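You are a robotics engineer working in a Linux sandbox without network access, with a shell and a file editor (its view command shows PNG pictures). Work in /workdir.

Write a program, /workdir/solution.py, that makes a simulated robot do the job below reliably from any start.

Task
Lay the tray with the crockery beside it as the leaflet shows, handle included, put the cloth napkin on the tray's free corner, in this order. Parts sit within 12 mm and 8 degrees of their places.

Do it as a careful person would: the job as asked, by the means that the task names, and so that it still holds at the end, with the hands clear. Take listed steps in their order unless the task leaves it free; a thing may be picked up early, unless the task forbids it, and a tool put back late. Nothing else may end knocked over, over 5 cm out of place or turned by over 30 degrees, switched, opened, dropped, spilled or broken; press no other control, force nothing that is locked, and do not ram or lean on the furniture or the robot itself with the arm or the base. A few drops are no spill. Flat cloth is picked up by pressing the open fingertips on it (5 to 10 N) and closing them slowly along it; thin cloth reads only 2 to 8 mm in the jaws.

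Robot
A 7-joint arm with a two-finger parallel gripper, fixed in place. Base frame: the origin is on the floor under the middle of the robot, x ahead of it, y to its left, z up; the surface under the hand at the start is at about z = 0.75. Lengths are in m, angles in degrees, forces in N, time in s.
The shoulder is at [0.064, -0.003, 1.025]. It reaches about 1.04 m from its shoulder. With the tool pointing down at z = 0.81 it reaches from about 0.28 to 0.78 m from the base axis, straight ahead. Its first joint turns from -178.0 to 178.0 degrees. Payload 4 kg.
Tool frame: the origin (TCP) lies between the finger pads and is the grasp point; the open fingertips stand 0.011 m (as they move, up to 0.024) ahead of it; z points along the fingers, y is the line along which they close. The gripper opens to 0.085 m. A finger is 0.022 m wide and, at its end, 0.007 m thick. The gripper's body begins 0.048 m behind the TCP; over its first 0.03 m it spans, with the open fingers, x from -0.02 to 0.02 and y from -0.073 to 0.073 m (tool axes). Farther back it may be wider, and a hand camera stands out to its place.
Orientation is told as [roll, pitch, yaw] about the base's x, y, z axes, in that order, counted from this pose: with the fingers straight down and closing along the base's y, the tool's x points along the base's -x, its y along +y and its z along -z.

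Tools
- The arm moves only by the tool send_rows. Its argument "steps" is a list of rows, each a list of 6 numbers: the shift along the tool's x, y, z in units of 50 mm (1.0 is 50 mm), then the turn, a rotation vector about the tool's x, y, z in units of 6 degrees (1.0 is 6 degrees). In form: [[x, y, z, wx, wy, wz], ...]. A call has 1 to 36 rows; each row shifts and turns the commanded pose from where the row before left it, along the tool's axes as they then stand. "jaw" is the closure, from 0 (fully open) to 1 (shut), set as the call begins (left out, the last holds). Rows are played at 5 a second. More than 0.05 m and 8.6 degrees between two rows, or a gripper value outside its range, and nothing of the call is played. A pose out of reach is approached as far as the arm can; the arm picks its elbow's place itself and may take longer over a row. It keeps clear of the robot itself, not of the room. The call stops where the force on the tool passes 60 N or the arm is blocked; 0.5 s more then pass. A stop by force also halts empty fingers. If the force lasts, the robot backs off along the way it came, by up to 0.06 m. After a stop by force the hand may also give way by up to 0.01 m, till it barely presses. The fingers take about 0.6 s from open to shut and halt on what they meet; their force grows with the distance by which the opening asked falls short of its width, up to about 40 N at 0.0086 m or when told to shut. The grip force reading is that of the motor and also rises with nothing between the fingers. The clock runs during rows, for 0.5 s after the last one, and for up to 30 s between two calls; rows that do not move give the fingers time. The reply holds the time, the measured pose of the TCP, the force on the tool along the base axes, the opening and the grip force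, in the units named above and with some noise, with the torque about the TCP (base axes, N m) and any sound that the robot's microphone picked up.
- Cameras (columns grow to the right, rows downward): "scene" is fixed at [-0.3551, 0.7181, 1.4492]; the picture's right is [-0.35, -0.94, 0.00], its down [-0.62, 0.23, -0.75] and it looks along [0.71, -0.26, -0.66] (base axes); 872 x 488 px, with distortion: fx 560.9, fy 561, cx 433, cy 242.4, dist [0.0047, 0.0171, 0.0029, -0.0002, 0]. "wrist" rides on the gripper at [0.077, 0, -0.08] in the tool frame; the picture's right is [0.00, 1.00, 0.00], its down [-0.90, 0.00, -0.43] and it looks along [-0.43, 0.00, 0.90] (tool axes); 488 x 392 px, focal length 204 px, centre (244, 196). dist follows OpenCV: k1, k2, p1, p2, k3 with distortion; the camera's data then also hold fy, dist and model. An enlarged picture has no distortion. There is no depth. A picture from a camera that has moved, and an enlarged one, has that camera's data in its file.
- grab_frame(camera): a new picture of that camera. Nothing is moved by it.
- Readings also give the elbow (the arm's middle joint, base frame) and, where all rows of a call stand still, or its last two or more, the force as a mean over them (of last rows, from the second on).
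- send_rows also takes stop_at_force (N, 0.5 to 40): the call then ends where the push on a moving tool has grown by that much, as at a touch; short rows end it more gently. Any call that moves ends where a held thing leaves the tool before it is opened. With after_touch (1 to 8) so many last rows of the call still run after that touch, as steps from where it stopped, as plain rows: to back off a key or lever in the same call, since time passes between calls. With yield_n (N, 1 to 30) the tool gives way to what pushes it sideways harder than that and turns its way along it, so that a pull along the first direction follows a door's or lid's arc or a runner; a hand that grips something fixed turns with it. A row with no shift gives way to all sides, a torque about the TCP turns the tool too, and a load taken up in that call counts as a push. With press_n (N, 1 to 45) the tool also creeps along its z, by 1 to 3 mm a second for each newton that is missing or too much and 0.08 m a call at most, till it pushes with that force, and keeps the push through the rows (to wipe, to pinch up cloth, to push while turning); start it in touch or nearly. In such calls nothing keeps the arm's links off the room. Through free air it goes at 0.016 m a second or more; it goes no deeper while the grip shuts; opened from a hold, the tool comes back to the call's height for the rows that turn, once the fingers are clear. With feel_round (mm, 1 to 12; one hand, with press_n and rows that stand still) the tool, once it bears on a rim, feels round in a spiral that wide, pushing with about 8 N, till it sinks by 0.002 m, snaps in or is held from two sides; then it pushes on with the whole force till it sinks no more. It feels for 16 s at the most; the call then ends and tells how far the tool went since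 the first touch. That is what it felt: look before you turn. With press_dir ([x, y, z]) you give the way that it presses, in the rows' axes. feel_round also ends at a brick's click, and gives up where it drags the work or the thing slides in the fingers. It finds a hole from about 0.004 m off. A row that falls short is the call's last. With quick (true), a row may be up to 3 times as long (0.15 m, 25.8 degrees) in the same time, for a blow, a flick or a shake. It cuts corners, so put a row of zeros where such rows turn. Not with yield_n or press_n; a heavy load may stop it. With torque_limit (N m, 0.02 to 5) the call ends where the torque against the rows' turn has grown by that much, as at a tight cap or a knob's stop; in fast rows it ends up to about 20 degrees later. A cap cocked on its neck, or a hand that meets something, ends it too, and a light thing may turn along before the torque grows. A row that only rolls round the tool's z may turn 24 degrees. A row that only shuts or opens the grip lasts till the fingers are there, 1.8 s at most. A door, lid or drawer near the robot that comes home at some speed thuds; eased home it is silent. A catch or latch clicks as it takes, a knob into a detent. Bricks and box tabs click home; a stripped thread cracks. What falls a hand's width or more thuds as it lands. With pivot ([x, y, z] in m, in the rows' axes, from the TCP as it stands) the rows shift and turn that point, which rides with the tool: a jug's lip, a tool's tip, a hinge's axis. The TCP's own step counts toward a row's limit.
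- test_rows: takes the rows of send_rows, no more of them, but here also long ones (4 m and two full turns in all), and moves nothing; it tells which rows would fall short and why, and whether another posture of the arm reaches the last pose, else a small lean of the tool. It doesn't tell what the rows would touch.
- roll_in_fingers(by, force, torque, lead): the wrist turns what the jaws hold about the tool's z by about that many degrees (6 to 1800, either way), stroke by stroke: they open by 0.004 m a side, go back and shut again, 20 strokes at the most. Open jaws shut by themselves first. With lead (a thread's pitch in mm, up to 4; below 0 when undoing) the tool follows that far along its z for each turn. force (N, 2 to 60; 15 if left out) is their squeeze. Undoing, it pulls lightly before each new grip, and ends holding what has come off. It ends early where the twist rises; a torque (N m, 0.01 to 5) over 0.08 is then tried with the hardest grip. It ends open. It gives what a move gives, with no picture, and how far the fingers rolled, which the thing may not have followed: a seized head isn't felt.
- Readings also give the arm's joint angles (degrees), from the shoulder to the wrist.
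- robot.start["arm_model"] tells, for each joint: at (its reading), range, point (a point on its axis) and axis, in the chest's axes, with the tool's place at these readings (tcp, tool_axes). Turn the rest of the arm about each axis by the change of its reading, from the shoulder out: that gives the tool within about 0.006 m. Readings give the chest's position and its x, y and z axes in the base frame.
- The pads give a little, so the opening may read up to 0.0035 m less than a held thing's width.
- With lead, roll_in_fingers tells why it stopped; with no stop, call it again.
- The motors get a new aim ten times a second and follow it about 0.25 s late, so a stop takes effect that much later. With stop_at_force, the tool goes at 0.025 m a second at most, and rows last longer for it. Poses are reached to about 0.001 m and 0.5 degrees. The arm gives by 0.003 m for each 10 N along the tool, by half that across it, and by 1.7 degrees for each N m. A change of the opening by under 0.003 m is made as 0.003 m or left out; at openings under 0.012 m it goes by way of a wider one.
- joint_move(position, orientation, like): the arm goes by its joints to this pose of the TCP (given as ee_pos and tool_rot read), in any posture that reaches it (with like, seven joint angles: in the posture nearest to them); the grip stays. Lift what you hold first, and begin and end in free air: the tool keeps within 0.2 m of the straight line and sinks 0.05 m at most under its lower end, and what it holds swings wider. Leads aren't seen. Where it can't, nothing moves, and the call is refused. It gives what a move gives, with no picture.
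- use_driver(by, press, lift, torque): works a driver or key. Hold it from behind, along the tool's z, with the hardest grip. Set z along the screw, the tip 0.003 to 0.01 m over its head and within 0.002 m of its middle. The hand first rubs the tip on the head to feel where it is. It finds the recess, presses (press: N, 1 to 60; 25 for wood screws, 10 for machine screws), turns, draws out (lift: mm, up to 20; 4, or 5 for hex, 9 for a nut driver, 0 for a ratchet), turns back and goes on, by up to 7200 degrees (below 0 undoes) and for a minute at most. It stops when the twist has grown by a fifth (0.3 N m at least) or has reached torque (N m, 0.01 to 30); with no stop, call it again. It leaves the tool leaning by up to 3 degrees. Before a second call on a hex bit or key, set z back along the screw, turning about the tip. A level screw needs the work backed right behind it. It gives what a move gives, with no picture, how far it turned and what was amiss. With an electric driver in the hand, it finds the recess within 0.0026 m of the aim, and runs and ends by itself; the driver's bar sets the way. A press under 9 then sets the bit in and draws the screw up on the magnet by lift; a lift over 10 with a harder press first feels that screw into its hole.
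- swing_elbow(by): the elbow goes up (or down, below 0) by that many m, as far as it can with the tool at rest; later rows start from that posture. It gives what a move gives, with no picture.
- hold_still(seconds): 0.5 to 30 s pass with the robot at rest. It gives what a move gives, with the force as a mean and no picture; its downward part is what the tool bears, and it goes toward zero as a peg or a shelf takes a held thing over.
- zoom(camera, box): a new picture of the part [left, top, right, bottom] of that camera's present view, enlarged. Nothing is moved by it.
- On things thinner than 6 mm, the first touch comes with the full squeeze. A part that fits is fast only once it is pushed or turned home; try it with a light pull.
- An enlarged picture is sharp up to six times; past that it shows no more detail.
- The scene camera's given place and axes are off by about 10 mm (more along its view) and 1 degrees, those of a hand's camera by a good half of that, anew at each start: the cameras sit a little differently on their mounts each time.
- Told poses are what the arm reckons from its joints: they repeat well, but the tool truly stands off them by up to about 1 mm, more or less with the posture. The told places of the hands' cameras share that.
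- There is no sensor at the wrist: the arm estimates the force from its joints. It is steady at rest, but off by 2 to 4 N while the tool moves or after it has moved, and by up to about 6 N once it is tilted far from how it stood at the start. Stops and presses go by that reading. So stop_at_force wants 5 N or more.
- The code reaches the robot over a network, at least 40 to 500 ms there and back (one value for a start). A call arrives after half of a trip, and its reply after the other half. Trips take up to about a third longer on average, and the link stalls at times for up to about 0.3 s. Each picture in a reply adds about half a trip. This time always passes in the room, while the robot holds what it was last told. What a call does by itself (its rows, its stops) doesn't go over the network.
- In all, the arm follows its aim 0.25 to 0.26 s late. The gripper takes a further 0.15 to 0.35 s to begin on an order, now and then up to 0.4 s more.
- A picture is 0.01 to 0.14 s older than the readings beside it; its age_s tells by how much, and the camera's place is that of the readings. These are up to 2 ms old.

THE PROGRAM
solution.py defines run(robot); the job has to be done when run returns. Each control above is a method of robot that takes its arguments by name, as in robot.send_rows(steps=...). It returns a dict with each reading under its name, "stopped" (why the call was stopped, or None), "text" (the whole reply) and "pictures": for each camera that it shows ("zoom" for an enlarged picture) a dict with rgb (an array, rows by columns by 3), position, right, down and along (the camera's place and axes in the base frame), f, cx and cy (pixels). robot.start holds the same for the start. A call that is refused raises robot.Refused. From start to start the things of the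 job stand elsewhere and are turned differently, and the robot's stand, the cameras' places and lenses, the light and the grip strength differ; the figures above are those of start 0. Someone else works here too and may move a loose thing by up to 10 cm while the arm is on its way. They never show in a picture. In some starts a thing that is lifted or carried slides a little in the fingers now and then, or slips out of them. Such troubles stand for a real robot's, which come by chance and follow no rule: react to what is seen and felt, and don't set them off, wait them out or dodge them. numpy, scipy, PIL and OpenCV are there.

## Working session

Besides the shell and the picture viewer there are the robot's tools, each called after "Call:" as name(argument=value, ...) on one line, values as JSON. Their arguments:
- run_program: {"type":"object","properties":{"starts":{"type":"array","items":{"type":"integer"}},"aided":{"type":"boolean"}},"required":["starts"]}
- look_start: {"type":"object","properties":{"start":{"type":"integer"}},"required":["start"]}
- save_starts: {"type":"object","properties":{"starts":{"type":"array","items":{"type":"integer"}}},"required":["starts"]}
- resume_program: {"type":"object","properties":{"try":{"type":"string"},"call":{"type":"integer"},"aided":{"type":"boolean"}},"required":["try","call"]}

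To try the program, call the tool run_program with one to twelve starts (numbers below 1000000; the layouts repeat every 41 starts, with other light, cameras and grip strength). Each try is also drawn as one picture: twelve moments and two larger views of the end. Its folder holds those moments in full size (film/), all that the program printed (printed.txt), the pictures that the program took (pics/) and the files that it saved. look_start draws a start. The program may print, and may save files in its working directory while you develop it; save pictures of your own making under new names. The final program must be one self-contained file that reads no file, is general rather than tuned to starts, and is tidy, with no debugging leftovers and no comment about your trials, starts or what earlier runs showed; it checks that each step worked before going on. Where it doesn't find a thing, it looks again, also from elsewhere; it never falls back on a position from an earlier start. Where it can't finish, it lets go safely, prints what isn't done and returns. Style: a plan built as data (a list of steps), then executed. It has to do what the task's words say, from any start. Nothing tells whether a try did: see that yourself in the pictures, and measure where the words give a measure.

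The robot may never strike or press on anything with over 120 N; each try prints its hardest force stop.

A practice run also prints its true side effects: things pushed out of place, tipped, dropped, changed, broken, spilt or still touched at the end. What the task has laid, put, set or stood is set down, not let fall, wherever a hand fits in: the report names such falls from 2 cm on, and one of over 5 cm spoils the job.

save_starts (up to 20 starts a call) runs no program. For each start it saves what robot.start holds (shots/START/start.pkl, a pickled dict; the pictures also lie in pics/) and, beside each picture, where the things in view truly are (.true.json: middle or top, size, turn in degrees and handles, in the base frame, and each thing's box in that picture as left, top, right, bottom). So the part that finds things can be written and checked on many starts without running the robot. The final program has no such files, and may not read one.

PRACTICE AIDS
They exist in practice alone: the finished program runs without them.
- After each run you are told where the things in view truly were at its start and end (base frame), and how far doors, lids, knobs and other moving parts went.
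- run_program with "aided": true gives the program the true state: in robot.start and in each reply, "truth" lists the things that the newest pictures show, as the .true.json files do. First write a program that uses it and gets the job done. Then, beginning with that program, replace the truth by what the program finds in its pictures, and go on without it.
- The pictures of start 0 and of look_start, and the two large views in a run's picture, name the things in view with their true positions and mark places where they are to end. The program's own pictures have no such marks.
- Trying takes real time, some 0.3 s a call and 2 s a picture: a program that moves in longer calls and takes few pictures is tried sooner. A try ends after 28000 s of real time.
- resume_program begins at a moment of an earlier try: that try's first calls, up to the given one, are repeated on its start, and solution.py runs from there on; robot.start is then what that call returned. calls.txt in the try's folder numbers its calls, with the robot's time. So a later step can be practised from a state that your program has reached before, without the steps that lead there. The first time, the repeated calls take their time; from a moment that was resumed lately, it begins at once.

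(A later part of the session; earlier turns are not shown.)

```bash
cd /workdir && cat src/e_job.py
```

```text
# ------------------------------------------------------------------------- the job

# Views in the tray's axes: x, y, the camera's height and the wrist's twist.
SURVEY_VIEWS = [(0.1, -0.06, 0.36, -90), (0.0, -0.06, 0.4, 0), (-0.1, -0.06, 0.36, 90)]
LOOKOUTS = [(0.0, 0.0), (-0.27, -0.03), (0.27, -0.03), (0.0, -0.15), (-0.38, -0.15), (0.38, -0.15),
            (-0.3, 0.08), (0.3, 0.08)]
LEG = 0.04                        # how far a thing is carried between two checks of the grip


class Job:
    def __init__(self, robot):
        self.arm = Arm(robot)
        self.eyes = Eyes(robot, self.arm)
        self.things = self.eyes.things

    # -- getting about

    def travel(self, goal, opening=FULL_OPEN):
        """Go up, across above the crockery and down to the goal, with an empty hand."""
        arm = self.arm
        for height in TRAVEL_HEIGHT + np.array([0, 0.08, 0.16]):
            start, end = arm.pose.raised_to(height), goal.raised_to(height)
            route = find_route(arm, start, end, hand_spheres(FULL_OPEN), self.things)
            if route:
                break
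        else:
            raise Unfinished("no clear way for the hand")
        risen = arm.is_at(start) or arm.go(start, step=0.03)
        if not (risen and arm.go(*route, opening=opening)
                and (arm.is_at(goal) or arm.go(goal, step=0.02))):
            raise Unfinished("the arm was stopped on its way")

    def look_down(self, point, height):
        self.travel(pose_to_view(self.arm, np.r_[point[:2], TABLE], height))
        picture = self.eyes.wide()
        self.eyes.watch(picture)
        return picture

    # -- finding things

    def survey(self, _):
        """Find the tray, the leaflet and the loose things, and learn how the hand's camera sits."""
        arm, eyes = self.arm, self.eyes
        ahead = bearing(arm.pose.p)
        for turn in (None, 0, 50, -50, 100, -100):
            if turn is not None:
                arm.swing(pose_to_view(arm, heading(wrap(ahead + turn)) * 0.45 + UP * TABLE, 0.44))
            if not (eyes.find_tray([eyes.scene()]) or eyes.find_tray([eyes.wide()])):
                continue
            pictures = []
            for x, y, height, twist in SURVEY_VIEWS:
                pose = pose_to_view(arm, self.things["tray"].at((x, y, 0)), height, twist)
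                if arm.go(pose) if pictures else arm.swing(pose):
                    pictures.append(eyes.wide())
            if len(pictures) < len(SURVEY_VIEWS) or not eyes.find_tray(pictures):
                continue
            for slack in (0.009, 0.004):
                pictures = eyes.learn_seat(pictures, ["tray"], slack)
            if eyes.follow_tray(pictures, 0) and eyes.find_leaflet(pictures):
                for name in LOOSE:
                    spot = eyes.search(pictures, name)
                    if spot is not None:
                        self.things[name] = spot
                pictures = eyes.learn_seat(pictures, ["tray", "saucer", "cup", "creamer"])
                eyes.follow_tray(pictures, 0)
                return
        raise Unfinished("the tray with its leaflet was not found")

    def find(self, name):
        """Measure a thing from straight above; where it is not there, look from elsewhere."""
        eyes, height = self.eyes, 0.31 if name in ("saucer", "cup") else 0.25
        points = [self.things[name].p] if name in self.things else []
        for point in points + [self.things["tray"].at((x, y, 0)) for x, y in LOOKOUTS]:
            for _ in range(3):
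                picture = self.look_down(point, height)
                spot = eyes.search([picture], name)
                if spot is None:
                    break
                if apart(spot.p, point) < 0.03:
                    exact = eyes.measure([eyes.enlarged(picture, name, spot)], name, spot)
                    if exact is None and name in SIZES:
                        exact = self.look_round(name, spot)
                    if exact is not None:
                        self.things[name] = exact
                        return exact
                point = spot.p
        raise Unfinished(f"the {name} was not found standing on the table or the tray")

    def look_round(self, name, rough):
        """Measure a piece of crockery from three places, since it may rest aslant on a rim."""
        pictures = []
        for side in (0, -0.06, 0.06):
            wide = self.look_down(rough.p + heading(bearing(rough.p) + 90) * side, 0.28)
            pictures.append(self.eyes.enlarged(wide, name, rough))
        return self.eyes.measure(pictures, name, rough)

    def look_over_tray(self):
        """Make sure where the tray and the leaflet stand, since handling may shift them."""
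        for x in (0, -0.1, 0.1):
            picture = self.look_down(self.things["tray"].at((x, -0.06, 0)), 0.38)
            if self.eyes.follow_tray([picture], 0.003):
                self.eyes.find_leaflet([picture])
                return
        raise Unfinished("the tray is no longer to be seen")

    def locate(self, *names):
        """Make sure of these things before anything is carried past them."""
        for name in names:
            self.find(name)

    # -- laying

    def goal(self, name):
        """Where the thing's foot belongs, and the way that it is to point."""
        tray = self.things["tray"]
        x, y, way = LEAFLET.get(name, FREE_CORNER)
        target = tray.at((x, y, TRAY_FLOOR))
        if name == "cup":
            target = self.things["saucer"].p + UP * WELL
        return target, None if way is None else tray.yaw + way

    def in_place(self, name, spot, limits):
        target, way = self.goal(name)
        distance, angle = (NAPKIN_SLACK + limits[0], 0) if name == "napkin" else limits
        turned = way is not None and abs(wrap(way - spot.yaw)) > angle
        return apart(spot.p, target) < distance and not turned and not spot.lean.any()

    def turns(self, name, spot, way):
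        """The turns that a move may give the thing, each with its cost."""
        if name == "napkin":
            turn = wrap(self.things["tray"].yaw - spot.yaw, 90)
            return [(turn, 0), (turn - 90, 8), (turn + 90, 8)]
        if way is None:
            return [(turn, (turn / 90) ** 2) for turn in range(-135, 136, 15)]
        turn = wrap(way - spot.yaw)
        parts = [(turn * part, 12 - 6 * part) for part in (0.7, 0.5, 0.3, 0) if abs(turn) > 30]
        return [(turn, 0), (turn - np.sign(turn) * 360, 2), *parts]

    def lay(self, name, limits=SNUG):
        """Move the thing until it measures in its place."""
        for attempt in range(ATTEMPTS + 1):
            spot = self.find(name)
            if self.in_place(name, spot, limits if attempt < 4 else PASSABLE):
                return
            if attempt == ATTEMPTS or name == "saucer" and "cup" in self.things \
                    and self.eyes.over_saucer(self.things["cup"].p):
                break
            if name in SIZES and self.eyes.on_tray(spot.p, SIZES[name][0]) and not spot.lean.any():
                self.things[name] = self.look_round(name, spot) or spot
            self.bring(name)
            self.look_over_tray()
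        raise Unfinished(f"the {name} is not in its place")

    def bring(self, name):
        """Try once to bring the thing to its place, and note where it should be then."""
        arm, spot, (target, way) = self.arm, self.things[name], self.goal(name)
        sliding = name == "napkin" and self.eyes.on_tray(spot.p) and apart(spot.p, target) < 0.09
        grasps = GRASPS[name](spot)
        if sliding:
            grasps = [grasp for grasp in napkin_grasps(spot, (0.04, 0.02))
                      if self.eyes.on_tray(grasp.pose.p)]
        move = plan_move(arm, name, grasps, target, self.turns(name, spot, way), self.things)
        if not self.approach(name, move.grasp):
            return
        if sliding:
            self.slide(move)
        elif not self.pick(name, move.grasp):
            return
        elif not self.carry(name, move):
            target = spot.p + (arm.pose.p - move.grasp.entry(move.grasp.pose).p) * (1, 1, 0)
        self.things[name] = Spot(target, spot.yaw + arm.pose.yaw - move.grasp.pose.yaw)

    def check(self, *names):
        for name in names:
            self.lay(name, PASSABLE)

    def withdraw(self, _):
        self.travel(pose_to_view(self.arm, self.things["tray"].at((0, -0.12, 0)), 0.35))

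    # -- handling

    def holds(self, name):
        """Whether the thing is in the jaws; slack jaws get a moment to close on it."""
        def slack():
            return name != "napkin" and self.arm.reading["grip_force"] < 4

        if slack():
            self.arm.stay()
        return self.arm.width > GRIPS[name][1] and not slack()

    def shift(self, name, foot, width):
        """None while the thing sits in the fingers as it did, else how far it may have sunk."""
        arm = self.arm
        if name in POTS:
            sunk = self.eyes.sunk(name, arm.pose.p + arm.pose.axes @ foot)
            if sunk or arm.width < width - 0.002:
                return max(sunk, 0.018)
        return 0.0 if arm.width > width + 0.002 else None

    def approach(self, name, grasp):
        """Bring the open fingers before the thing; False if it is seen to be gone."""
        entry = grasp.entry(grasp.pose)
        self.travel(entry, grasp.opening)
        return self.arm.is_at(entry) and self.eyes.still_there(name)

    def press_cloth(self, grasp, force):
        self.arm.go(grasp.pose.shifted(-UP * 0.004), step=0.005, stop_at_force=5)
        self.arm.stay(press_n=force)

    def slide(self, move):
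        """Shift the napkin under the fingertips, which does not gather it."""
        arm = self.arm
        self.press_cloth(move.grasp, 5)
        there = move.place.shifted(UP * (arm.pose.p[2] - move.place.p[2]))
        arm.go(there, step=0.003, turn=2, press_n=5)
        arm.go(move.grasp.entry(arm.pose), step=0.01)

    def pick(self, name, grasp):
        """Take hold of the thing; False if it is felt not to be between the fingers."""
        arm, (shut, _, most) = self.arm, GRIPS[name]
        if name == "napkin":
            self.press_cloth(grasp, 7)
            for opening in np.linspace(grasp.opening, shut, 6)[1:]:
                arm.stay(2, opening=opening, press_n=7)
        elif arm.go(grasp.pose, step=0.005, stop_at_force=10):
            arm.stay(4, opening=shut)
        else:
            arm.go(grasp.entry(grasp.pose), step=0.01)
            return False
        if self.holds(name) and arm.width < most:
            return True
        self.let_go(name, grasp)
        return False

    def carry(self, name, move):
        """Bring the held thing to its place and set it down; False if it ended elsewhere.

        A thing that shifts in the fingers goes back to the last clear ground that it passed.
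        """
        arm, width, level = self.arm, self.arm.width, min(move.grasp.pose.p[2], move.place.p[2])
        others = {other: spot for other, spot in self.things.items() if other != name}
        spheres = np.vstack([hand_spheres(move.grasp.opening), move.load])
        foot = (self.things[name].p - arm.pose.p) @ arm.pose.axes

        def below():
            return arm.pose.shifted(UP * (level - arm.pose.p[2]))

        way_back, arrived = [], False
        for stop in split(move.route, LEG, 30):
            if not (arm.go(stop, step=0.014, turn=5) and self.holds(name) and arm.is_at(stop)):
                break
            way_back.insert(0, stop)
            sunk = self.shift(name, foot, width)
            if sunk is not None:
                arm.go(*[pose.shifted(UP * sunk) for pose in way_back], step=0.01, turn=5)
                break
            if clearance(below().put(spheres), others) > 0.005:
                way_back = [stop]
        else:
            arrived = True
        if self.holds(name):
            self.set_down(name, move.place if arrived else below())
        self.let_go(name, move.grasp)
        return arrived

    def set_down(self, name, place):
        """Lower the held thing until it is borne."""
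        arm = self.arm
        if name == "saucer":
            # It hangs aslant and levels out only after its foot has touched.
            arm.go(place.shifted(UP * 0.002), step=0.005, stop_at_force=20)
        elif name == "napkin":
            arm.go(place, step=0.004, stop_at_force=6)
        else:
            for force in (6, 10):
                arm.go(place.shifted(-UP * 0.003), step=0.004, stop_at_force=force)
                if arm.pose.p[2] < place.p[2] + 0.004 or not self.holds(name):
                    break

    def let_go(self, name, grasp):
        arm = self.arm
        if name == "napkin" and self.holds(name):
            # Opening under a light press spreads the gathered cloth out again.
            for opening in np.linspace(0.02, grasp.opening + 0.003, 5):
                arm.stay(3, opening=opening, press_n=4)
        else:
            arm.stay(4, opening=grasp.opening)
        arm.go(grasp.entry(arm.pose), step=0.01)

    def give_up(self):
        """Set down whatever is still between the fingers, and raise the hand."""
        arm = self.arm
        if arm.reading["grip_force"] > 3:
            arm.go(arm.pose.shifted(-UP * 0.14), step=0.004, stop_at_force=6)
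            arm.stay(4, opening=arm.width + 0.02)
            arm.go(arm.pose.shifted(-0.03 * arm.pose.ahead), step=0.01)
        arm.go(arm.pose.raised_to(TRAVEL_HEIGHT), step=0.02)


def run(robot):
    job = Job(robot)
    for done, (step, *names) in enumerate(PLAN):
        try:
            getattr(job, step)(*names)
        except (Unfinished, robot.Refused) as trouble:
            print(f"Stopped: {trouble}.")
            for step, *names in PLAN[done:]:
                print(f"Not done: {step} {', '.join(names)}")
            job.give_up()
            return
    print("The tray is laid and the napkin lies on its free corner.")
```

```bash
cd /workdir && cat src/c_eyes.py src/d_eyes.py
```

```text
# ------------------------------------------------------------------------ pictures

def reseated(place, axes, by):
    """A camera's place and axes after a shift and a turn in its own axes."""
    return place + axes @ by[:3], axes @ cv2.Rodrigues(by[3:])[0]


class Picture:
    """A picture with its camera; what the hand's spheres hide counts as not seen."""

    def __init__(self, data, hand=(), seat=np.zeros(6)):
        self.source = data, hand
        axes = np.c_[data["right"], data["down"], data["along"]]
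        self.place, self.axes = reseated(np.array(data["position"]), axes, seat)
        self.focal = np.array([data["f"], data.get("fy", data["f"])])
        self.centre = np.array([data["cx"], data["cy"]]) - 0.5
        self.dist = data.get("dist")
        self.logs = np.log(cv2.GaussianBlur(np.float32(data["rgb"]), (0, 0), 0.6) + 10)
        pixels = np.indices(self.logs.shape[:2])[::-1].transpose(1, 2, 0)
        rays = np.dstack([(pixels - self.centre) / self.focal, np.ones(pixels.shape[:2])])
        rays /= norm(rays, axis=-1, keepdims=True)
        for *middle, radius in hand:
            middle = (middle - self.place) @ self.axes
            tangent = middle @ middle - (radius + 0.003) ** 2
            if tangent > 0 and middle[2] > 0:
                self.logs[rays @ middle > np.sqrt(tangent)] = np.nan

    def project(self, points):
        q = (points - self.place) @ self.axes
        flat = q[..., :2] / np.where(q[..., 2:] > 0.01, q[..., 2:], np.nan)
        if self.dist is not None:
            k1, k2, p1, p2, k3 = self.dist
            r2 = np.sum(flat ** 2, axis=-1, keepdims=True)
            skew = 2 * flat @ np.array([[p2], [p1]])
            flat = flat * (1 + r2 * (k1 + r2 * (k2 + r2 * k3)) + skew) + r2 * (p2, p1)
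            flat = np.where(r2 < 2, flat, np.nan)
        return self.centre + self.focal * flat

    def shade(self, tint, points):
        """The tint's value at the points, NaN where they are not seen."""
        pixels = np.nan_to_num(self.project(points), nan=-9.0)
        return map_coordinates(self.logs @ np.float32(tint), [pixels[..., 1], pixels[..., 0]],
                               order=1, cval=np.nan)

    def grain(self, point):
        """The length that a pixel spans at the point."""
        return norm(point - self.place) / self.focal[0]


# ------------------------------------------------------------------------ outlines

# Weights of log red, green and blue, in which shadows hardly show.
BROWN, PALE, TEAL, WHITE, DARK = (1, -1, 0), (-1, 0, 1), (-1, 1, 0), (-0.5, 0, 1), (-0.5, -0.5, 0)


class Outline:
    """A level line round a thing, across which a tint rises inwards by the contrast or more.

    The doubt is how much a fall in its place counts against a match.
    """

    def __init__(self, corners, height, tint, contrast, count=60, doubt=1.0):
        run = np.r_[0, np.cumsum(norm(np.diff(corners, axis=0), axis=1))]
        marks = np.linspace(0, run[-1], count + 1)
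        ends = np.stack([np.interp(marks, run, axis) for axis in corners.T], axis=1)
        self.points = (ends[1:] + ends[:-1]) / 2 + UP * height
        self.normals = heading(bearing(np.diff(ends, axis=0)) - 90)
        self.height, self.tint, self.contrast, self.doubt = height, tint, contrast, doubt


def rounded(half, corner):
    way = heading(np.arange(0.5, 361))
    return np.sign(way) * (np.r_[np.broadcast_to(half, 2), 0] - corner) + corner * way


def circle(radius):
    return rounded(radius, radius)


def spouted(radius, spout):
    way = np.arange(-180.0, 181)
    return heading(way) * (radius + spout * np.exp(-(way[:, None] / 19) ** 2))


def open_box(half, start, end):
    """Three sides of a box that is open at x = start."""
    return np.array([(start, -half, 0), (end, -half, 0), (end, half, 0), (start, half, 0)])


OUTLINES = {
    "tray": Outline(rounded(TRAY_HALF, TRAY_CORNER), 0.014, BROWN, 0.2, 120),
    "leaflet": Outline(open_box(LEAFLET_HALF, -0.02, 0) @ spin(-90).T, 0.001, WHITE, 0.25),
    "saucer": Outline(circle(0.079), 0.022, WHITE, 0.3),
    "cup": Outline(circle(0.0525), 0.0677, WHITE, 0.3),
    "creamer": Outline(circle(0.0197), 0.0545, PALE, 0.3, 36),
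    "sugar pot": Outline(circle(0.0225), 0.042, TEAL, 0.3, 36),
    "napkin": Outline(rounded(0.056, 0.003), 0.005, WHITE, 0.3),
}
# White on white, the rim is a bright band; sunlight wipes out one of its edges or the other.
CUP_OVER_SAUCER = Outline(np.vstack([circle(0.0523), circle(0.048)[::-1]]), 0.0677, (2, -1, 0),
                          0.08, 120, 0.0)
CUP_HANDLE = Outline(open_box(0.0103, 0.057, 0.0755), 0.057, DARK, 0.3, 24)
CREAMER_RIM = Outline(spouted(0.0197, 0.0042), 0.0545, PALE, 0.3, 120)


def mean_shade(pictures, tint, points):
    views = np.array([picture.shade(tint, points) for picture in pictures])
    seen = np.isfinite(views).sum(axis=0)
    return np.float32(np.nansum(views, axis=0) / np.where(seen, seen, np.nan))


def sweep(pictures, outline, around, half, turns=(0,), cell=0.002, barred=None):
    """The spot within half of around at which the outline shows best, and how well, up to 1."""
    border = int(norm(outline.points[:, :2], axis=1).max() / cell) + 4
    nx, ny = (np.broadcast_to(half, 2) / cell).astype(int)
    x, y = np.mgrid[-nx - border:nx + border + 1, -ny - border:ny + border + 1] * cell
    grid = around.at(np.dstack([x, y, np.full_like(x, outline.height)]))
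    plan = mean_shade(pictures, outline.tint, grid) / outline.contrast
    middles = grid[border:-border, border:-border] - around.axes[:, 2] * outline.height
    allowed = True if barred is None else ~barred(middles)

    def shifted(by):
        i, j = border + np.rint(by[:2] / cell).astype(int)
        return plan[i:i + 2 * nx + 1, j:j + 2 * ny + 1]

    best = (around, 0.0)
    for turn in turns:
        total, count = np.zeros((2, *middles.shape[:2]), np.float32)
        for point, normal in zip(outline.points @ spin(turn).T, outline.normals @ spin(turn).T):
            step = shifted(point - 1.6 * cell * normal) - shifted(point + 1.6 * cell * normal)
            known = np.isfinite(step)
            total += np.where(known, np.clip(step, -outline.doubt, 1), 0)
            count += known
        score = allowed * total / np.maximum(count, 0.75 * len(outline.points))
        peak = np.unravel_index(np.argmax(score + 0.2 * cv2.blur(score, (3, 3))), score.shape)
        if score[peak] > best[1]:
            best = (Spot(middles[peak], around.yaw + turn, around.lean), float(score[peak]))
    return best


def trace(picture, outline, spot, reach):
    """How far outwards of each of the outline's points its edge lies; NaN for no edge.

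    The second answer tells which points are in view.
    """
    pace = picture.grain(spot.p) / 2
    count = int(reach / pace) + 2
    offsets = np.arange(-count - 3, count + 4) * pace
    lines = outline.points[:, None] + outline.normals[:, None] * offsets[:, None]
    profile = picture.shade(outline.tint, spot.at(lines))
    in_view = np.isfinite(profile[:, count - 1:count + 8]).all(axis=1)
    steps = np.nan_to_num(profile[:, :-6] - profile[:, 6:])
    peak = 1 + np.argmax(steps[:, 1:-1], axis=1)
    before, at, after = (steps[np.arange(len(steps)), peak + k] for k in (-1, 0, 1))
    edge = in_view & (at > outline.contrast / 2) & (at > before) & (at > after)
    fraction = (before - after) / np.minimum(2 * (before + after - 2 * at), -1e-9)
    return np.where(edge, (peak + fraction - count) * pace, np.nan), in_view


def settle(pictures, outline, spot, turning=False, slack=0.001):
    """Fit the outline to its edges near the spot; also tells what share of it was found."""
    levers = np.cross(outline.points, outline.normals)[:, 2] * turning
    slopes = np.c_[outline.normals[:, :2], levers, np.ones(len(levers))]
    slopes = np.tile(slopes, (len(pictures), 1))
    damping = np.diag([0.05, 0.05, 1e-7, 0.05])
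    for reach in (0.005, 0.003, 0.002):
        traces = [trace(picture, outline, spot, reach + slack) for picture in pictures]
        offsets, in_view = (np.concatenate(part) for part in zip(*traces))
        found = np.isfinite(offsets)
        offsets, weights = np.nan_to_num(offsets), found * 1.0
        for _ in range(6):
            change = np.linalg.solve(slopes.T * weights @ slopes + damping,
                                     slopes.T * weights @ offsets)
            misfit = np.abs(offsets - slopes @ change)
            weights = found / (1 + (2 * misfit / slack) ** 2)
        spot = Spot(spot.at((*change[:2], 0)), spot.yaw + np.degrees(change[2]), spot.lean)
    share = np.sum(found & (misfit < slack)) / max(in_view.sum(), len(outline.points) / 2)
    return spot, share * (abs(change[3]) < 0.002 + slack)


def perch(pictures, outline, spot):
    """Fit a round rim's height and lean too, from several sides; also tells the share found."""
    def unpacked(guess):
        lean = np.r_[np.degrees(guess[3:]), 0]
        return Spot(guess[:3] - tilt(lean) @ UP * outline.height, spot.yaw, lean)

    def misfits(guess):
        frame, parts = unpacked(guess), []
        for picture, edges, radii in sightings:
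            place, rays = frame.local(picture.place), (edges - picture.place) @ frame.axes
            parts.append(apart(place + rays * (outline.height - place[2]) / rays[:, 2:], 0) - radii)
        return np.concatenate(parts)

    guess = np.r_[spot.p + UP * outline.height, 0, 0]
    for reach in (0.008, 0.005, 0.003, 0.002, 0.002):
        sightings = []
        for picture in pictures:
            offsets, _ = trace(picture, outline, unpacked(guess), reach)
            found = np.isfinite(offsets)
            edges = unpacked(guess).at(outline.points + outline.normals * offsets[:, None])
            sightings.append((picture, edges[found], apart(outline.points[found], 0)))
        if len(misfits(guess)) < len(outline.points):
            return spot, 0.0
        guess = least_squares(misfits, guess, loss="cauchy", f_scale=reach / 4, x_scale="jac").x
    share = np.sum(np.abs(misfits(guess)) < 0.001) / len(pictures) / len(outline.points)
    return unpacked(guess), share


def calibrate(pictures, things, seat, slack):
    """The hand camera's seat with which the things' edges agree best in all the pictures."""
    sightings = []
    for picture, (k, (name, spot)) in itertools.product(pictures, enumerate(things.items())):
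        outline, turning = OUTLINES[name], name == "tray"
        spot, _ = sweep([picture], outline, spot, 8 * slack, cell=slack)
        spot, share = settle([picture], outline, spot, turning, slack)
        if share > 0.7:
            offsets, _ = trace(picture, outline, spot, slack)
            found = np.isfinite(offsets)
            edges = spot.at(outline.points + outline.normals * offsets[:, None])[found]
            sightings.append((picture, k, name, found, (edges - picture.place) @ picture.axes))

    def misfits(guess):
        parts = [(seat + guess[:6]) / (4, 4, 4, 6, 6, 6), guess[6:] / 100]
        for picture, k, name, found, rays in sightings:
            outline, (x, y, turn) = OUTLINES[name], guess[6:].reshape(-1, 3)[k]
            spot = Spot(things[name].at((x, y, 0)), things[name].yaw + np.degrees(turn))
            place, axes = reseated(picture.place, picture.axes, guess[:6])
            rays = rays @ axes.T
            edges = spot.local(place + rays * (TABLE + outline.height - place[2]) / rays[:, 2:])
            parts.append(np.sum((edges - outline.points[found]) * outline.normals[found], axis=1))
        return np.concatenate(parts)

    start = np.zeros(6 + 3 * len(things))
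    return seat + least_squares(misfits, start, loss="soft_l1", f_scale=0.0007, x_scale=0.003).x[:6]


# ------------------------------------------------------------------------ the eyes

class Eyes:
    """Takes the pictures, and keeps the spots of the things that they showed."""

    def __init__(self, robot, arm):
        self.robot, self.arm = robot, arm
        self.seat = np.zeros(6)
        self.things = {}

    def hand(self):
        return self.arm.pose.put(hand_spheres(self.arm.width))

    def scene(self):
        return Picture(self.robot.grab_frame(camera="scene")["pictures"]["scene"])

    def wide(self):
        data = self.robot.grab_frame(camera="wrist")["pictures"]["wrist"]
        return Picture(data, self.hand(), self.seat)

    def enlarged(self, wide, name, spot):
        radius, height = SIZES.get(name, (0.08, 0.0))
        pixels = wide.project(spot.at(circle(radius * 1.25 + 0.022) + UP * height))
        size = wide.logs.shape[1::-1]
        box = np.clip([np.nanmin(pixels, axis=0), np.nanmax(pixels, axis=0)], 0, size)
        reply = self.robot.zoom(camera="wrist", box=box.astype(int).ravel().tolist())
        return Picture(reply["pictures"]["zoom"], self.hand(), self.seat)

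    def find_tray(self, pictures):
        """Search all within reach for the tray; its y axis points away from the robot."""
        spot, score = sweep(pictures, OUTLINES["tray"], Spot(UP * TABLE), 0.95, range(0, 180, 4),
                            0.007)
        if score < 0.7:
            return False
        facing = bearing(spot.p) - 90
        self.things["tray"] = Spot(spot.p, facing + wrap(spot.yaw - facing, 180))
        return True

    def follow_tray(self, pictures, slack=0.005):
        """Note where the tray stands now, if it has moved; False if too little of it shows."""
        outline, old = OUTLINES["tray"], self.things["tray"]
        spot, score = sweep(pictures, outline, old, 0.16, range(-46, 47, 2), 0.004)
        if score < 0.6:
            return False
        spot, share = settle(pictures, outline, spot, True, 0.0015)
        if share > 0.6 and (apart(spot.p, old.p) > slack or abs(spot.yaw - old.yaw) > 400 * slack):
            for name in LOOSE:
                if name in self.things and self.on_tray(self.things[name].p):
                    rider = self.things[name]
                    self.things[name] = Spot(spot.at(old.local(rider.p)),
                                             rider.yaw + spot.yaw - old.yaw, rider.lean)
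            self.things["tray"] = spot
        return share > 0.6

    def find_leaflet(self, pictures):
        tray = self.things["tray"]
        spot, score = sweep(pictures, OUTLINES["leaflet"], Spot(tray.at((0, 0.22, 0)), tray.yaw),
                            (0.25, 0.12), range(-20, 21), 0.003)
        if score > 0.6:
            self.things["leaflet"] = spot
        return score > 0.6

    def learn_seat(self, pictures, names, slack=0.002):
        """Correct the hand camera's seat by these things; the pictures come back corrected."""
        marks = {name: self.things[name] for name in names if name in self.things}
        self.seat = calibrate(pictures, marks, self.seat, slack)
        return [Picture(*picture.source, self.seat) for picture in pictures]

    def standing(self, name, spot):
        """The spot, level and at the height of what it stands on."""
        height = TABLE + TRAY_FLOOR * self.on_tray(spot.p)
        if name == "cup" and self.over_saucer(spot.p):
            height = self.things["saucer"].p[2] + WELL
        return Spot(np.r_[spot.p[:2], height], spot.yaw)

    def on_tray(self, point, margin=0.0):
        return box_distance(self.things["tray"].local(point), TRAY_HALF) < margin

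    def over_saucer(self, point):
        return "saucer" in self.things and apart(point, self.things["saucer"].p) < 0.09

    def on_leaflet(self, points):
        x, y, _ = np.moveaxis(self.things["leaflet"].local(points), -1, 0)
        return (y > 0) & (np.abs(x) < LEAFLET_HALF + y)

    def rim(self, name, spot):
        """The outline that a thing shows at that spot."""
        return CUP_OVER_SAUCER if name == "cup" and self.over_saucer(spot.p) else OUTLINES[name]

    def cloth(self, picture, near):
        """The spot of a rumpled napkin: the nearest pale patch that is no other thing, or None."""
        cell = 0.002
        x, y = np.mgrid[-75:76, -75:76] * cell
        grid = near + np.dstack([x, y, np.full_like(x, 0.006)])
        shade = picture.shade(PALE, grid)
        if np.isnan(shade).all():
            return None
        pale = (shade > np.nanpercentile(shade, 20) + 0.45) & ~self.on_leaflet(grid)
        rays = (picture.place - grid) / (picture.place - grid)[..., 2:]
        for name in SIZES.keys() & self.things.keys():
            radius, height = SIZES[name]
            for rise in np.linspace(0, height, 4):
                pale &= apart(grid + rays * rise, self.things[name].p) > radius + 0.003
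        pale = cv2.morphologyEx(np.uint8(pale), cv2.MORPH_OPEN, np.ones((7, 7), np.uint8))
        count, labels = cv2.connectedComponents(pale)
        patches = [grid[labels == label] for label in range(1, count)]
        patches = [patch for patch in patches if 0.003 < len(patch) * cell ** 2 < 0.025]
        if not patches:
            return None
        patch = min(patches, key=lambda patch: apart(patch.mean(axis=0), near))
        square, yaw = self.things["tray"].yaw, cv2.minAreaRect(np.float32(patch[:, :2]))[2]
        return self.standing("napkin", Spot(patch.mean(axis=0), square + wrap(yaw - square, 90)))

    def search(self, pictures, name, near=None, least=0.7):
        """The rough spot of a loose thing, anywhere or near a point; None if it does not show."""
        def barred(points):
            taken = self.on_leaflet(points)
            for other in SIZES.keys() & self.things.keys() - {name}:
                if {name, other} != {"cup", "saucer"}:
                    taken |= apart(points, self.things[other].p) < SIZES[other][0]
            if name in POTS:
                # The two are of a size; only the sugar pot is teal.
                teal = np.float32(mean_shade(pictures, TEAL, points + UP * 0.042) > 0.33)
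                taken |= (cv2.blur(teal, (9, 9)) > 0.5) != (name == "sugar pot")
            return taken

        tray = self.things["tray"]
        middle, half = (tray.at((0, -0.07, 0.002)), (0.52, 0.3)) if near is None else (near, 0.12)
        turns, cell = (range(-45, 45, 5), 0.003) if name == "napkin" else ((0,), 0.002)
        spot, score = sweep(pictures, OUTLINES[name], Spot(middle, tray.yaw), half, turns, cell,
                            barred)
        if name == "cup" and score > least:
            spot, _ = sweep(pictures, CUP_HANDLE, spot, 0, range(0, 360, 3))
        elif name == "cup" and "saucer" in self.things:
            well = Spot(self.things["saucer"].p + UP * WELL)
            spot, _ = sweep(pictures, CUP_OVER_SAUCER, well, 0.08, cell=0.0015)
            spot, score = sweep(pictures, CUP_HANDLE, spot, 0.003, range(0, 360, 3), 0.0015)
        elif name == "napkin" and score <= least and near is None and name in self.things:
            return self.cloth(pictures[0], self.things[name].p)
        return self.standing(name, spot) if score > least else None

    def watch(self, picture):
        """Note where the tray and the things beside it stand now, if they have plainly moved."""
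        self.follow_tray([picture])
        for name in LOOSE:
            old = self.things.get(name)
            if old is not None and not self.on_tray(old.p):
                spot = self.search([picture], name, old.p, 0.92)
                if spot is not None and apart(spot.p, old.p) > 0.02:
                    self.things[name] = spot

    def measure(self, pictures, name, rough):
        """A thing's exact spot from enlarged pictures, with its lean if there are several.

        The first picture is from straight above. None if the thing does not show there.
        """
        rim = self.rim(name, rough)
        if len(pictures) > 1:
            spot, share = perch(pictures, rim, Spot(rough.p + UP * 0.006, rough.yaw))
            rough = spot if share > 0.5 else rough
        above = pictures[:1]
        if name == "napkin":
            spot, share = settle(above, rim, rough, True, 0.004)
            rumpled = self.cloth(pictures[0], rough.p) if share < 0.8 else None
            if rumpled is not None:
                return rumpled
        elif name == "creamer":
            spot, _ = settle(above, rim, rough)
            spot, _ = sweep(above, CREAMER_RIM, spot, 0.001, range(0, 360, 3), 0.0004)
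            spot, share = settle(above, CREAMER_RIM, spot, True, 0.0007)
        elif name == "cup":
            spot, share = settle(above, rim, sweep(above, rim, rough, 0.006, cell=0.001)[0])
            spot, score = sweep(above, CUP_HANDLE, spot, 0, np.arange(0, 360, 0.5), 0.0007)
            share = min(share + 0.25, score)
        else:
            spot, share = settle(above, rim, rough)
        if norm(spot.lean) < 4:
            spot = self.standing(name, Spot(spot.at(UP * rim.height), spot.yaw))
        return spot if share > 0.55 else None

    def still_there(self, name):
        """Whether a new picture shows the thing where it was measured."""
        known, picture = self.things[name], self.wide()
        for outline in {OUTLINES[name], self.rim(name, known)}:
            spot, score = sweep([picture], outline, known, 0.015, cell=0.0015)
            if score > 0.4 and apart(spot.p, known.p) < (0.006 if name in POTS else 0.009):
                return True
        rumpled = self.cloth(picture, known.p) if name == "napkin" else None
        return rumpled is not None and apart(rumpled.p, known.p) < 0.02

    def sunk(self, name, foot):
        """How far a held pot is seen to hang below where its foot should be."""
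        picture, outline = self.wide(), OUTLINES[name]
        scores = {drop: sweep([picture], outline, Spot(foot - UP * drop), 0.003, cell=0.001)[1]
                  for drop in (0.0, 0.01, 0.018, 0.026)}
        drop = max(scores, key=scores.get)
        return drop if scores[drop] > max(scores[0.0] + 0.15, 0.4) else 0.0
```

```bash
cd /workdir && cat src/z_dev.py p.sh v.py t41.py ends.py; ls runs/029_start1161 runs/029_start1161/pics | head -60
```

```text
# ---- development harness
import pickle, time, traceback
NAMES = {'saucer': 'saucer', 'cup': 'cup', 'creamer': 'creamer', 'pot': 'sugar pot', 'napkin': 'napkin', 'tray': 'tray', 'leaflet': 'leaflet', 'corner': 'corner'}
def true_spots(T):
    out = {}
    for k, t in T.items():
        if k not in NAMES: continue
        n = NAMES[k]; p = np.array(t.get('centre', t.get('top')), float); yaw = t.get('yaw', 0.0)
        if n in SIZES: p[2] -= SIZES[n][1] / 2; p[2] = max(p[2], TABLE) if t['tilt'] < 3 else p[2]
        if n == 'cup': p -= heading(yaw) * 0.0145
        if n == 'creamer': yaw += 180
        if n == 'napkin':
            c = np.array(t['corners'], np.float32)[:, :2].copy(); (x, y), _, a = cv2.minAreaRect(c)
            ty = T['corner']['yaw'] if 'corner' in T else -44; yaw = ty + wrap(a - ty, 90); p[2] = TABLE if p[2] < 0.755 else 0.754
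        if n == 'tray': p[2] = TABLE
        if n == 'leaflet': p[2] = TABLE; p -= heading(yaw + 90) * 0.0965
        out[n] = Spot(p, yaw)
    c = out.pop('corner', None)
    if c is not None and 'tray' not in out:
        out['tray'] = Spot(c.at((-0.082, 0.0345, -0.004)), c.yaw)
    if 'leaflet' not in out and 'tray' in out: out['leaflet'] = Spot(out['tray'].at((0, 0.13, 0)), out['tray'].yaw)
    return out
class Proxy:
    def __init__(s, robot):
        s.robot = robot; s.start = robot.start; s.Refused = robot.Refused; s.tag = 'start'; s.log = []; s.last = robot.start; s.T = {}; s.n = 0; s.out = open('trace.txt', 'w'); s.eyes = None
        s.note(robot.start, 'start')
    def say(s, *a): print(*a, file=s.out, flush=True)
    def note(s, r, kind, kw=None):
        for t in r.get('truth') or []:
            k = t['name'].split()[-1]; o = s.T.get(k); c = t.get('centre', t.get('top'))
            if k not in NAMES: continue
            if o is not None and (norm(np.subtract(c, o.get('centre', o.get('top')))) > 0.0025 or abs(wrap(t.get('yaw', 0) - o.get('yaw', 0))) > 2 or abs(t.get('tilt', 0) - o.get('tilt', 0)) > 2):
                s.say('     true', k, o.get('centre', o.get('top')), '->', c, 'yaw', o.get('yaw'), '->', t.get('yaw'), 'tilt', t.get('tilt'), '@', s.tag)
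            s.T[k] = t
        for cam, p in (r.get('pictures') or {}).items():
            p = dict(p); rgb = p.pop('rgb')
            s.log.append(dict(p, png=cv2.imencode('.png', rgb)[1], cam=(kw or {}).get('camera', cam), zoom=cam == 'zoom', tag=s.tag, call=s.n, truth=dict(s.T), reading={k: s.last[k] for k in ('ee_pos', 'tool_rot', 'gripper_width')},
                              seat=None if s.eyes is None else s.eyes.seat, things=None if s.eyes is None else {k: (v.p, v.yaw) for k, v in s.eyes.things.items()}))
    def __getattr__(s, name):
        def call(**kw):
            try: r = getattr(s.robot, name)(**kw)
            except s.Refused as e: s.say('REFUSED', name, e); raise
            s.n += 1
            if 'ee_pos' in r and name not in ('grab_frame', 'zoom'):
                s.last = r
                extra = [k + ':' + str(v) for k, v in r.items() if not k.startswith(('mean', 'stopped')) and k not in ('text', 'time', 'ee_pos', 'tool_rot', 'force', 'ft_torque', 'gripper_width', 'grip_force', 'joint angles', 'elbow', "joints allow a turn about the tool's z of", 'chest position', 'chest axes', 'truth', 'pictures')]
                s.say(s.n, s.tag, 't=%.0f' % r['time'], 'n=%d' % len(kw.get('steps', [])), r['ee_pos'], 'F', r['force'], 'w', r['gripper_width'], 'g', r['grip_force'], 'q', [int(q) for q in r['joint angles']], ('STOP ' + r['stopped'][:60]) if r['stopped'] else '', ('EXTRA ' + str(extra)[:200]) if extra else '')
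            if name == 'test_rows' and 'would fall short' in r: s.say('   TEST', r['text'][:150])
            s.note(r, name, kw)
            return r
        return call
def _watch(cls, meth, show=None, tag=False):
    f = getattr(cls, meth)
    def g(self, *a, **k):
        R = self.arm.robot; R.eyes = getattr(self, 'eyes', self)
        if tag: R.tag = meth + ' ' + a[0]
        r = f(self, *a, **k)
        if show: R.say(meth.upper(), show(self, a, r))
        return r
    setattr(cls, meth, g)
def _vs(R, name, spot):
    if spot is None: return 'None'
    t = true_spots(R.T).get(name); s = '%s %.1f' % (spot.p.round(4).tolist(), wrap(spot.yaw))
    return s if t is None else s + ' err %.1f mm %.1f deg' % (apart(spot.p, t.p) * 1000, wrap(spot.yaw - t.yaw, 360 if name in ('cup', 'creamer', 'tray', 'leaflet') else 90 if name == 'napkin' else 1e-3))
_watch(Job, 'survey', lambda s, a, r: 'seat %s %s\n   ' % ((s.eyes.seat[:3] * 1000).round(1), np.degrees(s.eyes.seat[3:]).round(2)) + '\n   '.join(n + ' ' + _vs(s.arm.robot, n, v) for n, v in s.things.items()), True)
_watch(Job, 'find', lambda s, a, r: a[0] + ' ' + _vs(s.arm.robot, a[0], r) + ('' if 'saucer' not in s.things else ' off %.1f mm %.1f deg' % (apart(r.p, s.goal(a[0])[0]) * 1000, wrap((s.goal(a[0])[1] or r.yaw) - r.yaw))) + ' tray ' + _vs(s.arm.robot, 'tray', s.things['tray']), True)
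_watch(Job, 'pick', lambda s, a, r: (a[0], r, 'lean', a[1].pose.lean.round().tolist(), 'cost %.1f' % a[1].cost), True)
_watch(Job, 'carry', lambda s, a, r: (a[0], r, 'turn %.0f' % (a[1].place.yaw - a[1].grasp.pose.yaw), 'lift %.3f' % (a[1].route[0].p[2] - a[1].grasp.pose.p[2])), True)
_watch(Job, 'look_over_tray', lambda s, a, r: 'tray ' + _vs(s.arm.robot, 'tray', s.things['tray']) + ' leaflet ' + _vs(s.arm.robot, 'leaflet', s.things['leaflet']))
_watch(Job, 'approach', None, True); _watch(Job, 'look_round', lambda s, a, r: a[0] + ' ' + _vs(s.arm.robot, a[0], r) + ('' if r is None else ' lean %s' % r.lean.round().tolist()), True); _watch(Job, 'slide', lambda s, a, r: '')
_watch(Job, 'set_down', None, True); _watch(Job, 'let_go', None, True)
_watch(Eyes, 'watch', lambda s, a, r: ' '.join(n[:3] + ('' if n not in true_spots(s.robot.T) else ':%.0f' % (apart(v.p, true_spots(s.robot.T)[n].p) * 1000)) for n, v in s.things.items()))
_watch(Eyes, 'measure', lambda s, a, r: 'ok' if r else 'FAILED')
_watch(Eyes, 'sunk', lambda s, a, r: '%s %.0f true %.0f' % (a[0], r * 1000, (a[1][2] + SIZES[a[0]][1] / 2 - s.robot.T[a[0].split()[-1]]['centre'][2]) * 1000 if s.robot.T else -99))
_watch(Eyes, 'still_there', lambda s, a, r: (a[0], r))
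_run = run
def run(robot):
    proxy = Proxy(robot); t = time.time()
    try: _run(proxy)
    finally:
        pickle.dump(proxy.log, open('log.pkl', 'wb')); proxy.say('real %.0f s' % (time.time() - t))
def _verdict(robot):
    T = true_spots(robot.T); tray = Spot(T['tray'].p, T['tray'].yaw - 0.2); out = []
    for n, (x, y, w) in LEAFLET.items():
        out.append('%s %.1f' % (n[:3], apart(T[n].p, tray.at((x, y, 0))) * 1000) + ('' if w is None else '/%.0f' % wrap(T[n].yaw - tray.yaw - w)) + ('' if robot.T[n.split()[-1]]['tilt'] < 2 else ' TILT'))
    robot.say('VERDICT', *out, 'nap %.1f' % (apart(T['napkin'].p, np.array(robot.T['corner']['top'])) * 1000), robot.T['napkin']['lies_open'])
_withdraw = Job.withdraw
def _w(self, a):
    _withdraw(self, a)
    if self.arm.robot.T: _verdict(self.arm.robot)
Job.withdraw = _w
#!/bin/bash
for n in "$@"; do for d in /workdir/runs/$(printf %03d ${n%%_*})_start${S:-*}; do echo "== $d"; grep -E "${G:-.}" $d/trace.txt | grep -v '^ *$' | cut -c1-${W:-260}; done; done
import sys,pickle,glob,cv2,numpy as np
from mont import mont
def rundir(n):
    n=str(n)
    if ':' in n:
        a,b=n.split(':'); return glob.glob('/workdir/runs/%03d_start%s'%(int(a),b))[0]
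    return glob.glob('/workdir/runs/%03d_*'%int(n))[0]
def load(n):
    L=pickle.load(open(rundir(n)+'/log.pkl','rb'))
    for p in L: p['rgb']=cv2.imdecode(p.pop('png'),1)
    return L
if __name__=='__main__':
    L=load(sys.argv[1])
    idx=eval(sys.argv[4]) if len(sys.argv)>4 else range(2,len(L))
    mont([L[i]['rgb'][...,::-1] for i in idx],'tmp/a.png',cols=int(sys.argv[2]),scale=float(sys.argv[3]),labels=[f"{i} {L[i]['tag']}" for i in idx])
    print(len(L))
import re,glob,numpy as np,sys
for d in sorted(glob.glob('/workdir/runs/0*')):
    if int(d.split('/')[-1][:3])<int(sys.argv[1]): continue
    try: T=open(d+'/trace.txt').read().split('\n')
    except: continue
    cur=None; out=[]; pk=None
    for l in T:
        m=re.match(r'(\d+) (\w+) ([a-z ]+?) t=(\d+) n=(\d+) \[(.*?)\].* w ([\d.]+) g ([\d.]+)',l)
        if m:
            cur=(m[2],m[3],np.array(eval(m[6])),float(m[7]),float(m[8]))
            if cur[:2]==('pick','saucer'): pk=cur
        m=re.match(r'\s+true saucer \[(.*?)\] -> \[(.*?)\].*tilt (\w+) @ carry saucer',l)
        if m:
            b=np.array(eval(m[2]))
            if pk is not None: out.append('| g%.0f w%.1f d%.0f:'%(pk[4],pk[3]*1000,1000*np.linalg.norm(np.array(eval(m[1]))-pk[2]))); pk=None; last=None
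            s='%s°,d%.0f,z%.0f,w%.1f'%(m[3],1000*np.linalg.norm(b-cur[2]),1000*(b[2]-0.7615),cur[3]*1000)
            if last is None or abs(int(m[3])-last)>2: out.append(s); last=int(m[3])
    if out: print(d.split('/')[-1].replace('start',''),*out)
import numpy as np,sys
def wrap(a,p=360): return (a+p/2)%p-p/2
def u(a): return np.array([np.cos(np.radians(a)),np.sin(np.radians(a))])
for l in sys.stdin:
    v=[float(x) for x in l.split()]
    if not v: continue
    st,sx,sy,cx,cy,cw,kx,ky,kw,px,py,nx,ny,fx,fy,tx,ty,tw=v; tw-=0.2; t=np.array([tx,ty])
    def off(p,xy): return 1000*np.linalg.norm(np.array(p)-t-u(tw)*xy[0]-u(tw+90)*xy[1])
    print('%d saucer %.1f cup %.1f/%.0f° creamer %.1f/%.0f° pot %.1f napkin %.1f'%(st,off((sx,sy),(-0.0575,0)),off((cx,cy)-0.0145*u(cw),(-0.0575,0)),wrap(cw-tw+20),off((kx,ky),(0.056,0.069)),wrap(kw-tw),off((px,py),(0.110,0.069)),1000*np.hypot(nx-fx,ny-fy)))
runs/029_start1161:
calls.txt
film
film.png
log.pkl
pics
printed.txt
solution.py
trace.txt

runs/029_start1161/pics:
000_scene.json
000_scene.png
000_wrist.json
000_wrist.png
001_scene.json
001_scene.png
004_wrist.json
004_wrist.png
006_wrist.json
006_wrist.png
009_wrist.json
009_wrist.png
012_wrist.json
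012_wrist.png
013_zoom.json
013_zoom.png
015_wrist.json
015_wrist.png
016_zoom.json
016_zoom.png
019_wrist.json
019_wrist.png
020_zoom.json
020_zoom.png
022_wrist.json
022_wrist.png
023_zoom.json
023_zoom.png
026_wrist.json
026_wrist.png
027_zoom.json
027_zoom.png
032_wrist.json
032_wrist.png
053_wrist.json
053_wrist.png
055_wrist.json
055_wrist.png
058_wrist.json
058_wrist.png
```

```bash
cd /workdir && S=1161 W=230 G="saucer|tray|true" ./p.sh 29 | tail -50; cat runs/029_start1161/printed.txt
```

```text
     true saucer [0.682, 0.299, 0.783] -> [0.655, 0.327, 0.783] yaw 133.0 -> 135.0 tilt 31 @ carry saucer
31 carry saucer t=57 n=3 [0.6338, 0.278, 0.8421] F [2.2, 0.6, -0.3] w 0.0045 g 21.9 q [-12, 66, -33, 69, -29, 56, 22]  
     true saucer [0.655, 0.327, 0.783] -> [0.632, 0.354, 0.783] yaw 135.0 -> 135.0 tilt 32 @ carry saucer
     true corner [0.52, 0.401, 0.754] -> [0.499, 0.426, 0.754] yaw -44.0 -> -43.0 tilt None @ carry saucer
     true tray [0.485, 0.483, 0.757] -> [0.462, 0.506, 0.757] yaw -44.0 -> -43.0 tilt 0 @ carry saucer
32 carry saucer t=58 n=3 [0.6087, 0.3061, 0.842] F [3.6, -1.0, -0.8] w 0.0045 g 21.4 q [-10, 65, -33, 70, -28, 57, 21]  
     true saucer [0.632, 0.354, 0.783] -> [0.605, 0.382, 0.783] yaw 135.0 -> 136.0 tilt 32 @ carry saucer
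     true corner [0.499, 0.426, 0.754] -> [0.474, 0.452, 0.754] yaw -43.0 -> -42.0 tilt None @ carry saucer
     true tray [0.462, 0.506, 0.757] -> [0.436, 0.532, 0.757] yaw -43.0 -> -42.0 tilt 0 @ carry saucer
33 carry saucer t=59 n=3 [0.5831, 0.3372, 0.8415] F [3.8, 0.5, -1.0] w 0.0045 g 21.6 q [-7, 65, -34, 72, -28, 55, 22]  
     true saucer [0.605, 0.382, 0.783] -> [0.578, 0.414, 0.783] yaw 136.0 -> 137.0 tilt 31 @ carry saucer
     true cup [0.281, 0.704, 0.784] -> [0.275, 0.71, 0.785] yaw 86.0 -> 82.0 tilt 2 @ carry saucer
     true corner [0.474, 0.452, 0.754] -> [0.446, 0.48, 0.754] yaw -42.0 -> -42.0 tilt None @ carry saucer
     true tray [0.436, 0.532, 0.757] -> [0.407, 0.56, 0.757] yaw -42.0 -> -42.0 tilt 0 @ carry saucer
34 carry saucer t=60 n=3 [0.5592, 0.3639, 0.8419] F [3.8, -1.5, 0.2] w 0.0045 g 21.0 q [-4, 65, -34, 71, -27, 56, 22]  
     true saucer [0.578, 0.414, 0.783] -> [0.552, 0.441, 0.784] yaw 137.0 -> 138.0 tilt 32 @ carry saucer
     true cup [0.275, 0.71, 0.785] -> [0.252, 0.735, 0.786] yaw 82.0 -> 83.0 tilt 6 @ carry saucer
     true corner [0.446, 0.48, 0.754] -> [0.419, 0.505, 0.754] yaw -42.0 -> -43.0 tilt None @ carry saucer
     true tray [0.407, 0.56, 0.757] -> [0.382, 0.586, 0.758] yaw -42.0 -> -43.0 tilt 0 @ carry saucer
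35 carry saucer t=62 n=3 [0.5346, 0.3947, 0.8418] F [2.7, -0.8, -0.5] w 0.0048 g 21.4 q [-1, 65, -35, 72, -26, 55, 22]  
     true saucer [0.552, 0.441, 0.784] -> [0.531, 0.473, 0.785] yaw 138.0 -> 135.0 tilt 33 @ carry saucer
     true cup [0.252, 0.735, 0.786] -> [0.231, 0.76, 0.786] yaw 83.0 -> 84.0 tilt 13 @ carry saucer
     true corner [0.419, 0.505, 0.754] -> [0.401, 0.534, 0.754] yaw -43.0 -> -42.0 tilt None @ carry saucer
     true tray [0.382, 0.586, 0.758] -> [0.363, 0.614, 0.758] yaw -43.0 -> -42.0 tilt 0 @ carry saucer
36 carry saucer t=63 n=3 [0.5099, 0.4223, 0.8418] F [3.0, 0.8, 0.1] w 0.0048 g 21.4 q [2, 66, -36, 71, -26, 56, 22]  
     true saucer [0.531, 0.473, 0.785] -> [0.503, 0.5, 0.785] yaw 135.0 -> 136.0 tilt 33 @ carry saucer
     true cup [0.231, 0.76, 0.786] -> [0.206, 0.788, 0.786] yaw 84.0 -> 83.0 tilt 13 @ carry saucer
     true corner [0.401, 0.534, 0.754] -> [0.373, 0.56, 0.754] yaw -42.0 -> -43.0 tilt None @ carry saucer
     true tray [0.363, 0.614, 0.758] -> [0.336, 0.641, 0.758] yaw -42.0 -> -43.0 tilt 0 @ carry saucer
37 carry saucer t=64 n=3 [0.4858, 0.4511, 0.8416] F [2.4, 0.1, -2.0] w 0.0053 g 21.3 q [5, 67, -37, 70, -26, 57, 22]  
     true saucer [0.503, 0.5, 0.785] -> [0.478, 0.529, 0.785] yaw 136.0 -> 137.0 tilt 33 @ carry saucer
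     true cup [0.206, 0.788, 0.786] -> [0.189, 0.808, 0.786] yaw 83.0 -> 78.0 tilt 36 @ carry saucer
     true corner [0.373, 0.56, 0.754] -> [0.349, 0.589, 0.754] yaw -43.0 -> -44.0 tilt None @ carry saucer
     true tray [0.336, 0.641, 0.758] -> [0.313, 0.67, 0.758] yaw -43.0 -> -44.0 tilt 0 @ carry saucer
38 set_down saucer t=67 n=12 [0.4872, 0.4499, 0.7869] F [3.8, -1.1, 3.4] w 0.0045 g 20.4 q [5, 73, -36, 69, -25, 55, 26]  
     true saucer [0.478, 0.529, 0.785] -> [0.474, 0.542, 0.767] yaw 137.0 -> 132.0 tilt 9 @ set_down saucer
     true cup [0.189, 0.808, 0.786] -> [0.174, 0.814, 0.786] yaw 78.0 -> 72.0 tilt 50 @ set_down saucer
     true corner [0.349, 0.589, 0.754] -> [0.34, 0.607, 0.764] yaw -44.0 -> -41.0 tilt None @ set_down saucer
     true tray [0.313, 0.67, 0.758] -> [0.301, 0.687, 0.764] yaw -44.0 -> -41.0 tilt 3 @ set_down saucer
39 let_go saucer t=71 n=4 [0.4862, 0.4507, 0.788] F [1.2, 1.1, -0.2] w 0.0199 g 0.0 q [5, 73, -36, 69, -25, 55, 26]  
     true saucer [0.474, 0.542, 0.767] -> [0.477, 0.54, 0.761] yaw 132.0 -> 131.0 tilt 0 @ let_go saucer
     true corner [0.34, 0.607, 0.764] -> [0.341, 0.608, 0.754] yaw -41.0 -> -41.0 tilt None @ let_go saucer
     true tray [0.301, 0.687, 0.764] -> [0.302, 0.688, 0.757] yaw -41.0 -> -41.0 tilt 0 @ let_go saucer
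40 let_go saucer t=72 n=3 [0.498, 0.4303, 0.8026] F [0.3, 0.9, 0.5] w 0.0199 g 0.2 q [3, 71, -36, 68, -24, 58, 25]  
CARRY ('saucer', True, 'turn 30', 'lift 0.062')
41 let_go saucer t=73 n=3 [0.498, 0.4302, 0.8906] F [2.0, 2.1, 0.1] w 0.0199 g 0.1 q [3, 63, -37, 69, -25, 63, 19]  
42 let_go saucer t=76 n=10 [0.401, 0.3906, 1.0396] F [0.2, 0.4, 1.3] w 0.0851 g 0.1 q [35, 25, -20, 77, 9, 70, -7]  
44 let_go saucer t=78 n=4 [0.3388, 0.4545, 1.0396] F [2.5, -0.3, 0.3] w 0.0851 g 0.1 q [44, 27, -23, 74, 12, 72, -9]  
46 let_go saucer t=81 n=6 [0.4656, 0.3281, 1.0399] F [0.9, 0.5, 1.6] w 0.0851 g 0.0 q [28, 25, -17, 77, 8, 70, -6]  
48 let_go saucer t=82 n=1 [0.4652, 0.3285, 1.0399] F [1.0, 0.4, 1.5] w 0.0851 g 0.0 q [28, 25, -17, 77, 8, 70, -6]  
Stopped: the tray is no longer to be seen.
Not done: lay saucer
Not done: lay cup
Not done: lay creamer
Not done: lay sugar pot
Not done: check saucer, cup, creamer, sugar pot
Not done: lay napkin
Not done: check saucer, cup, creamer, sugar pot, napkin
Not done: withdraw hand
```

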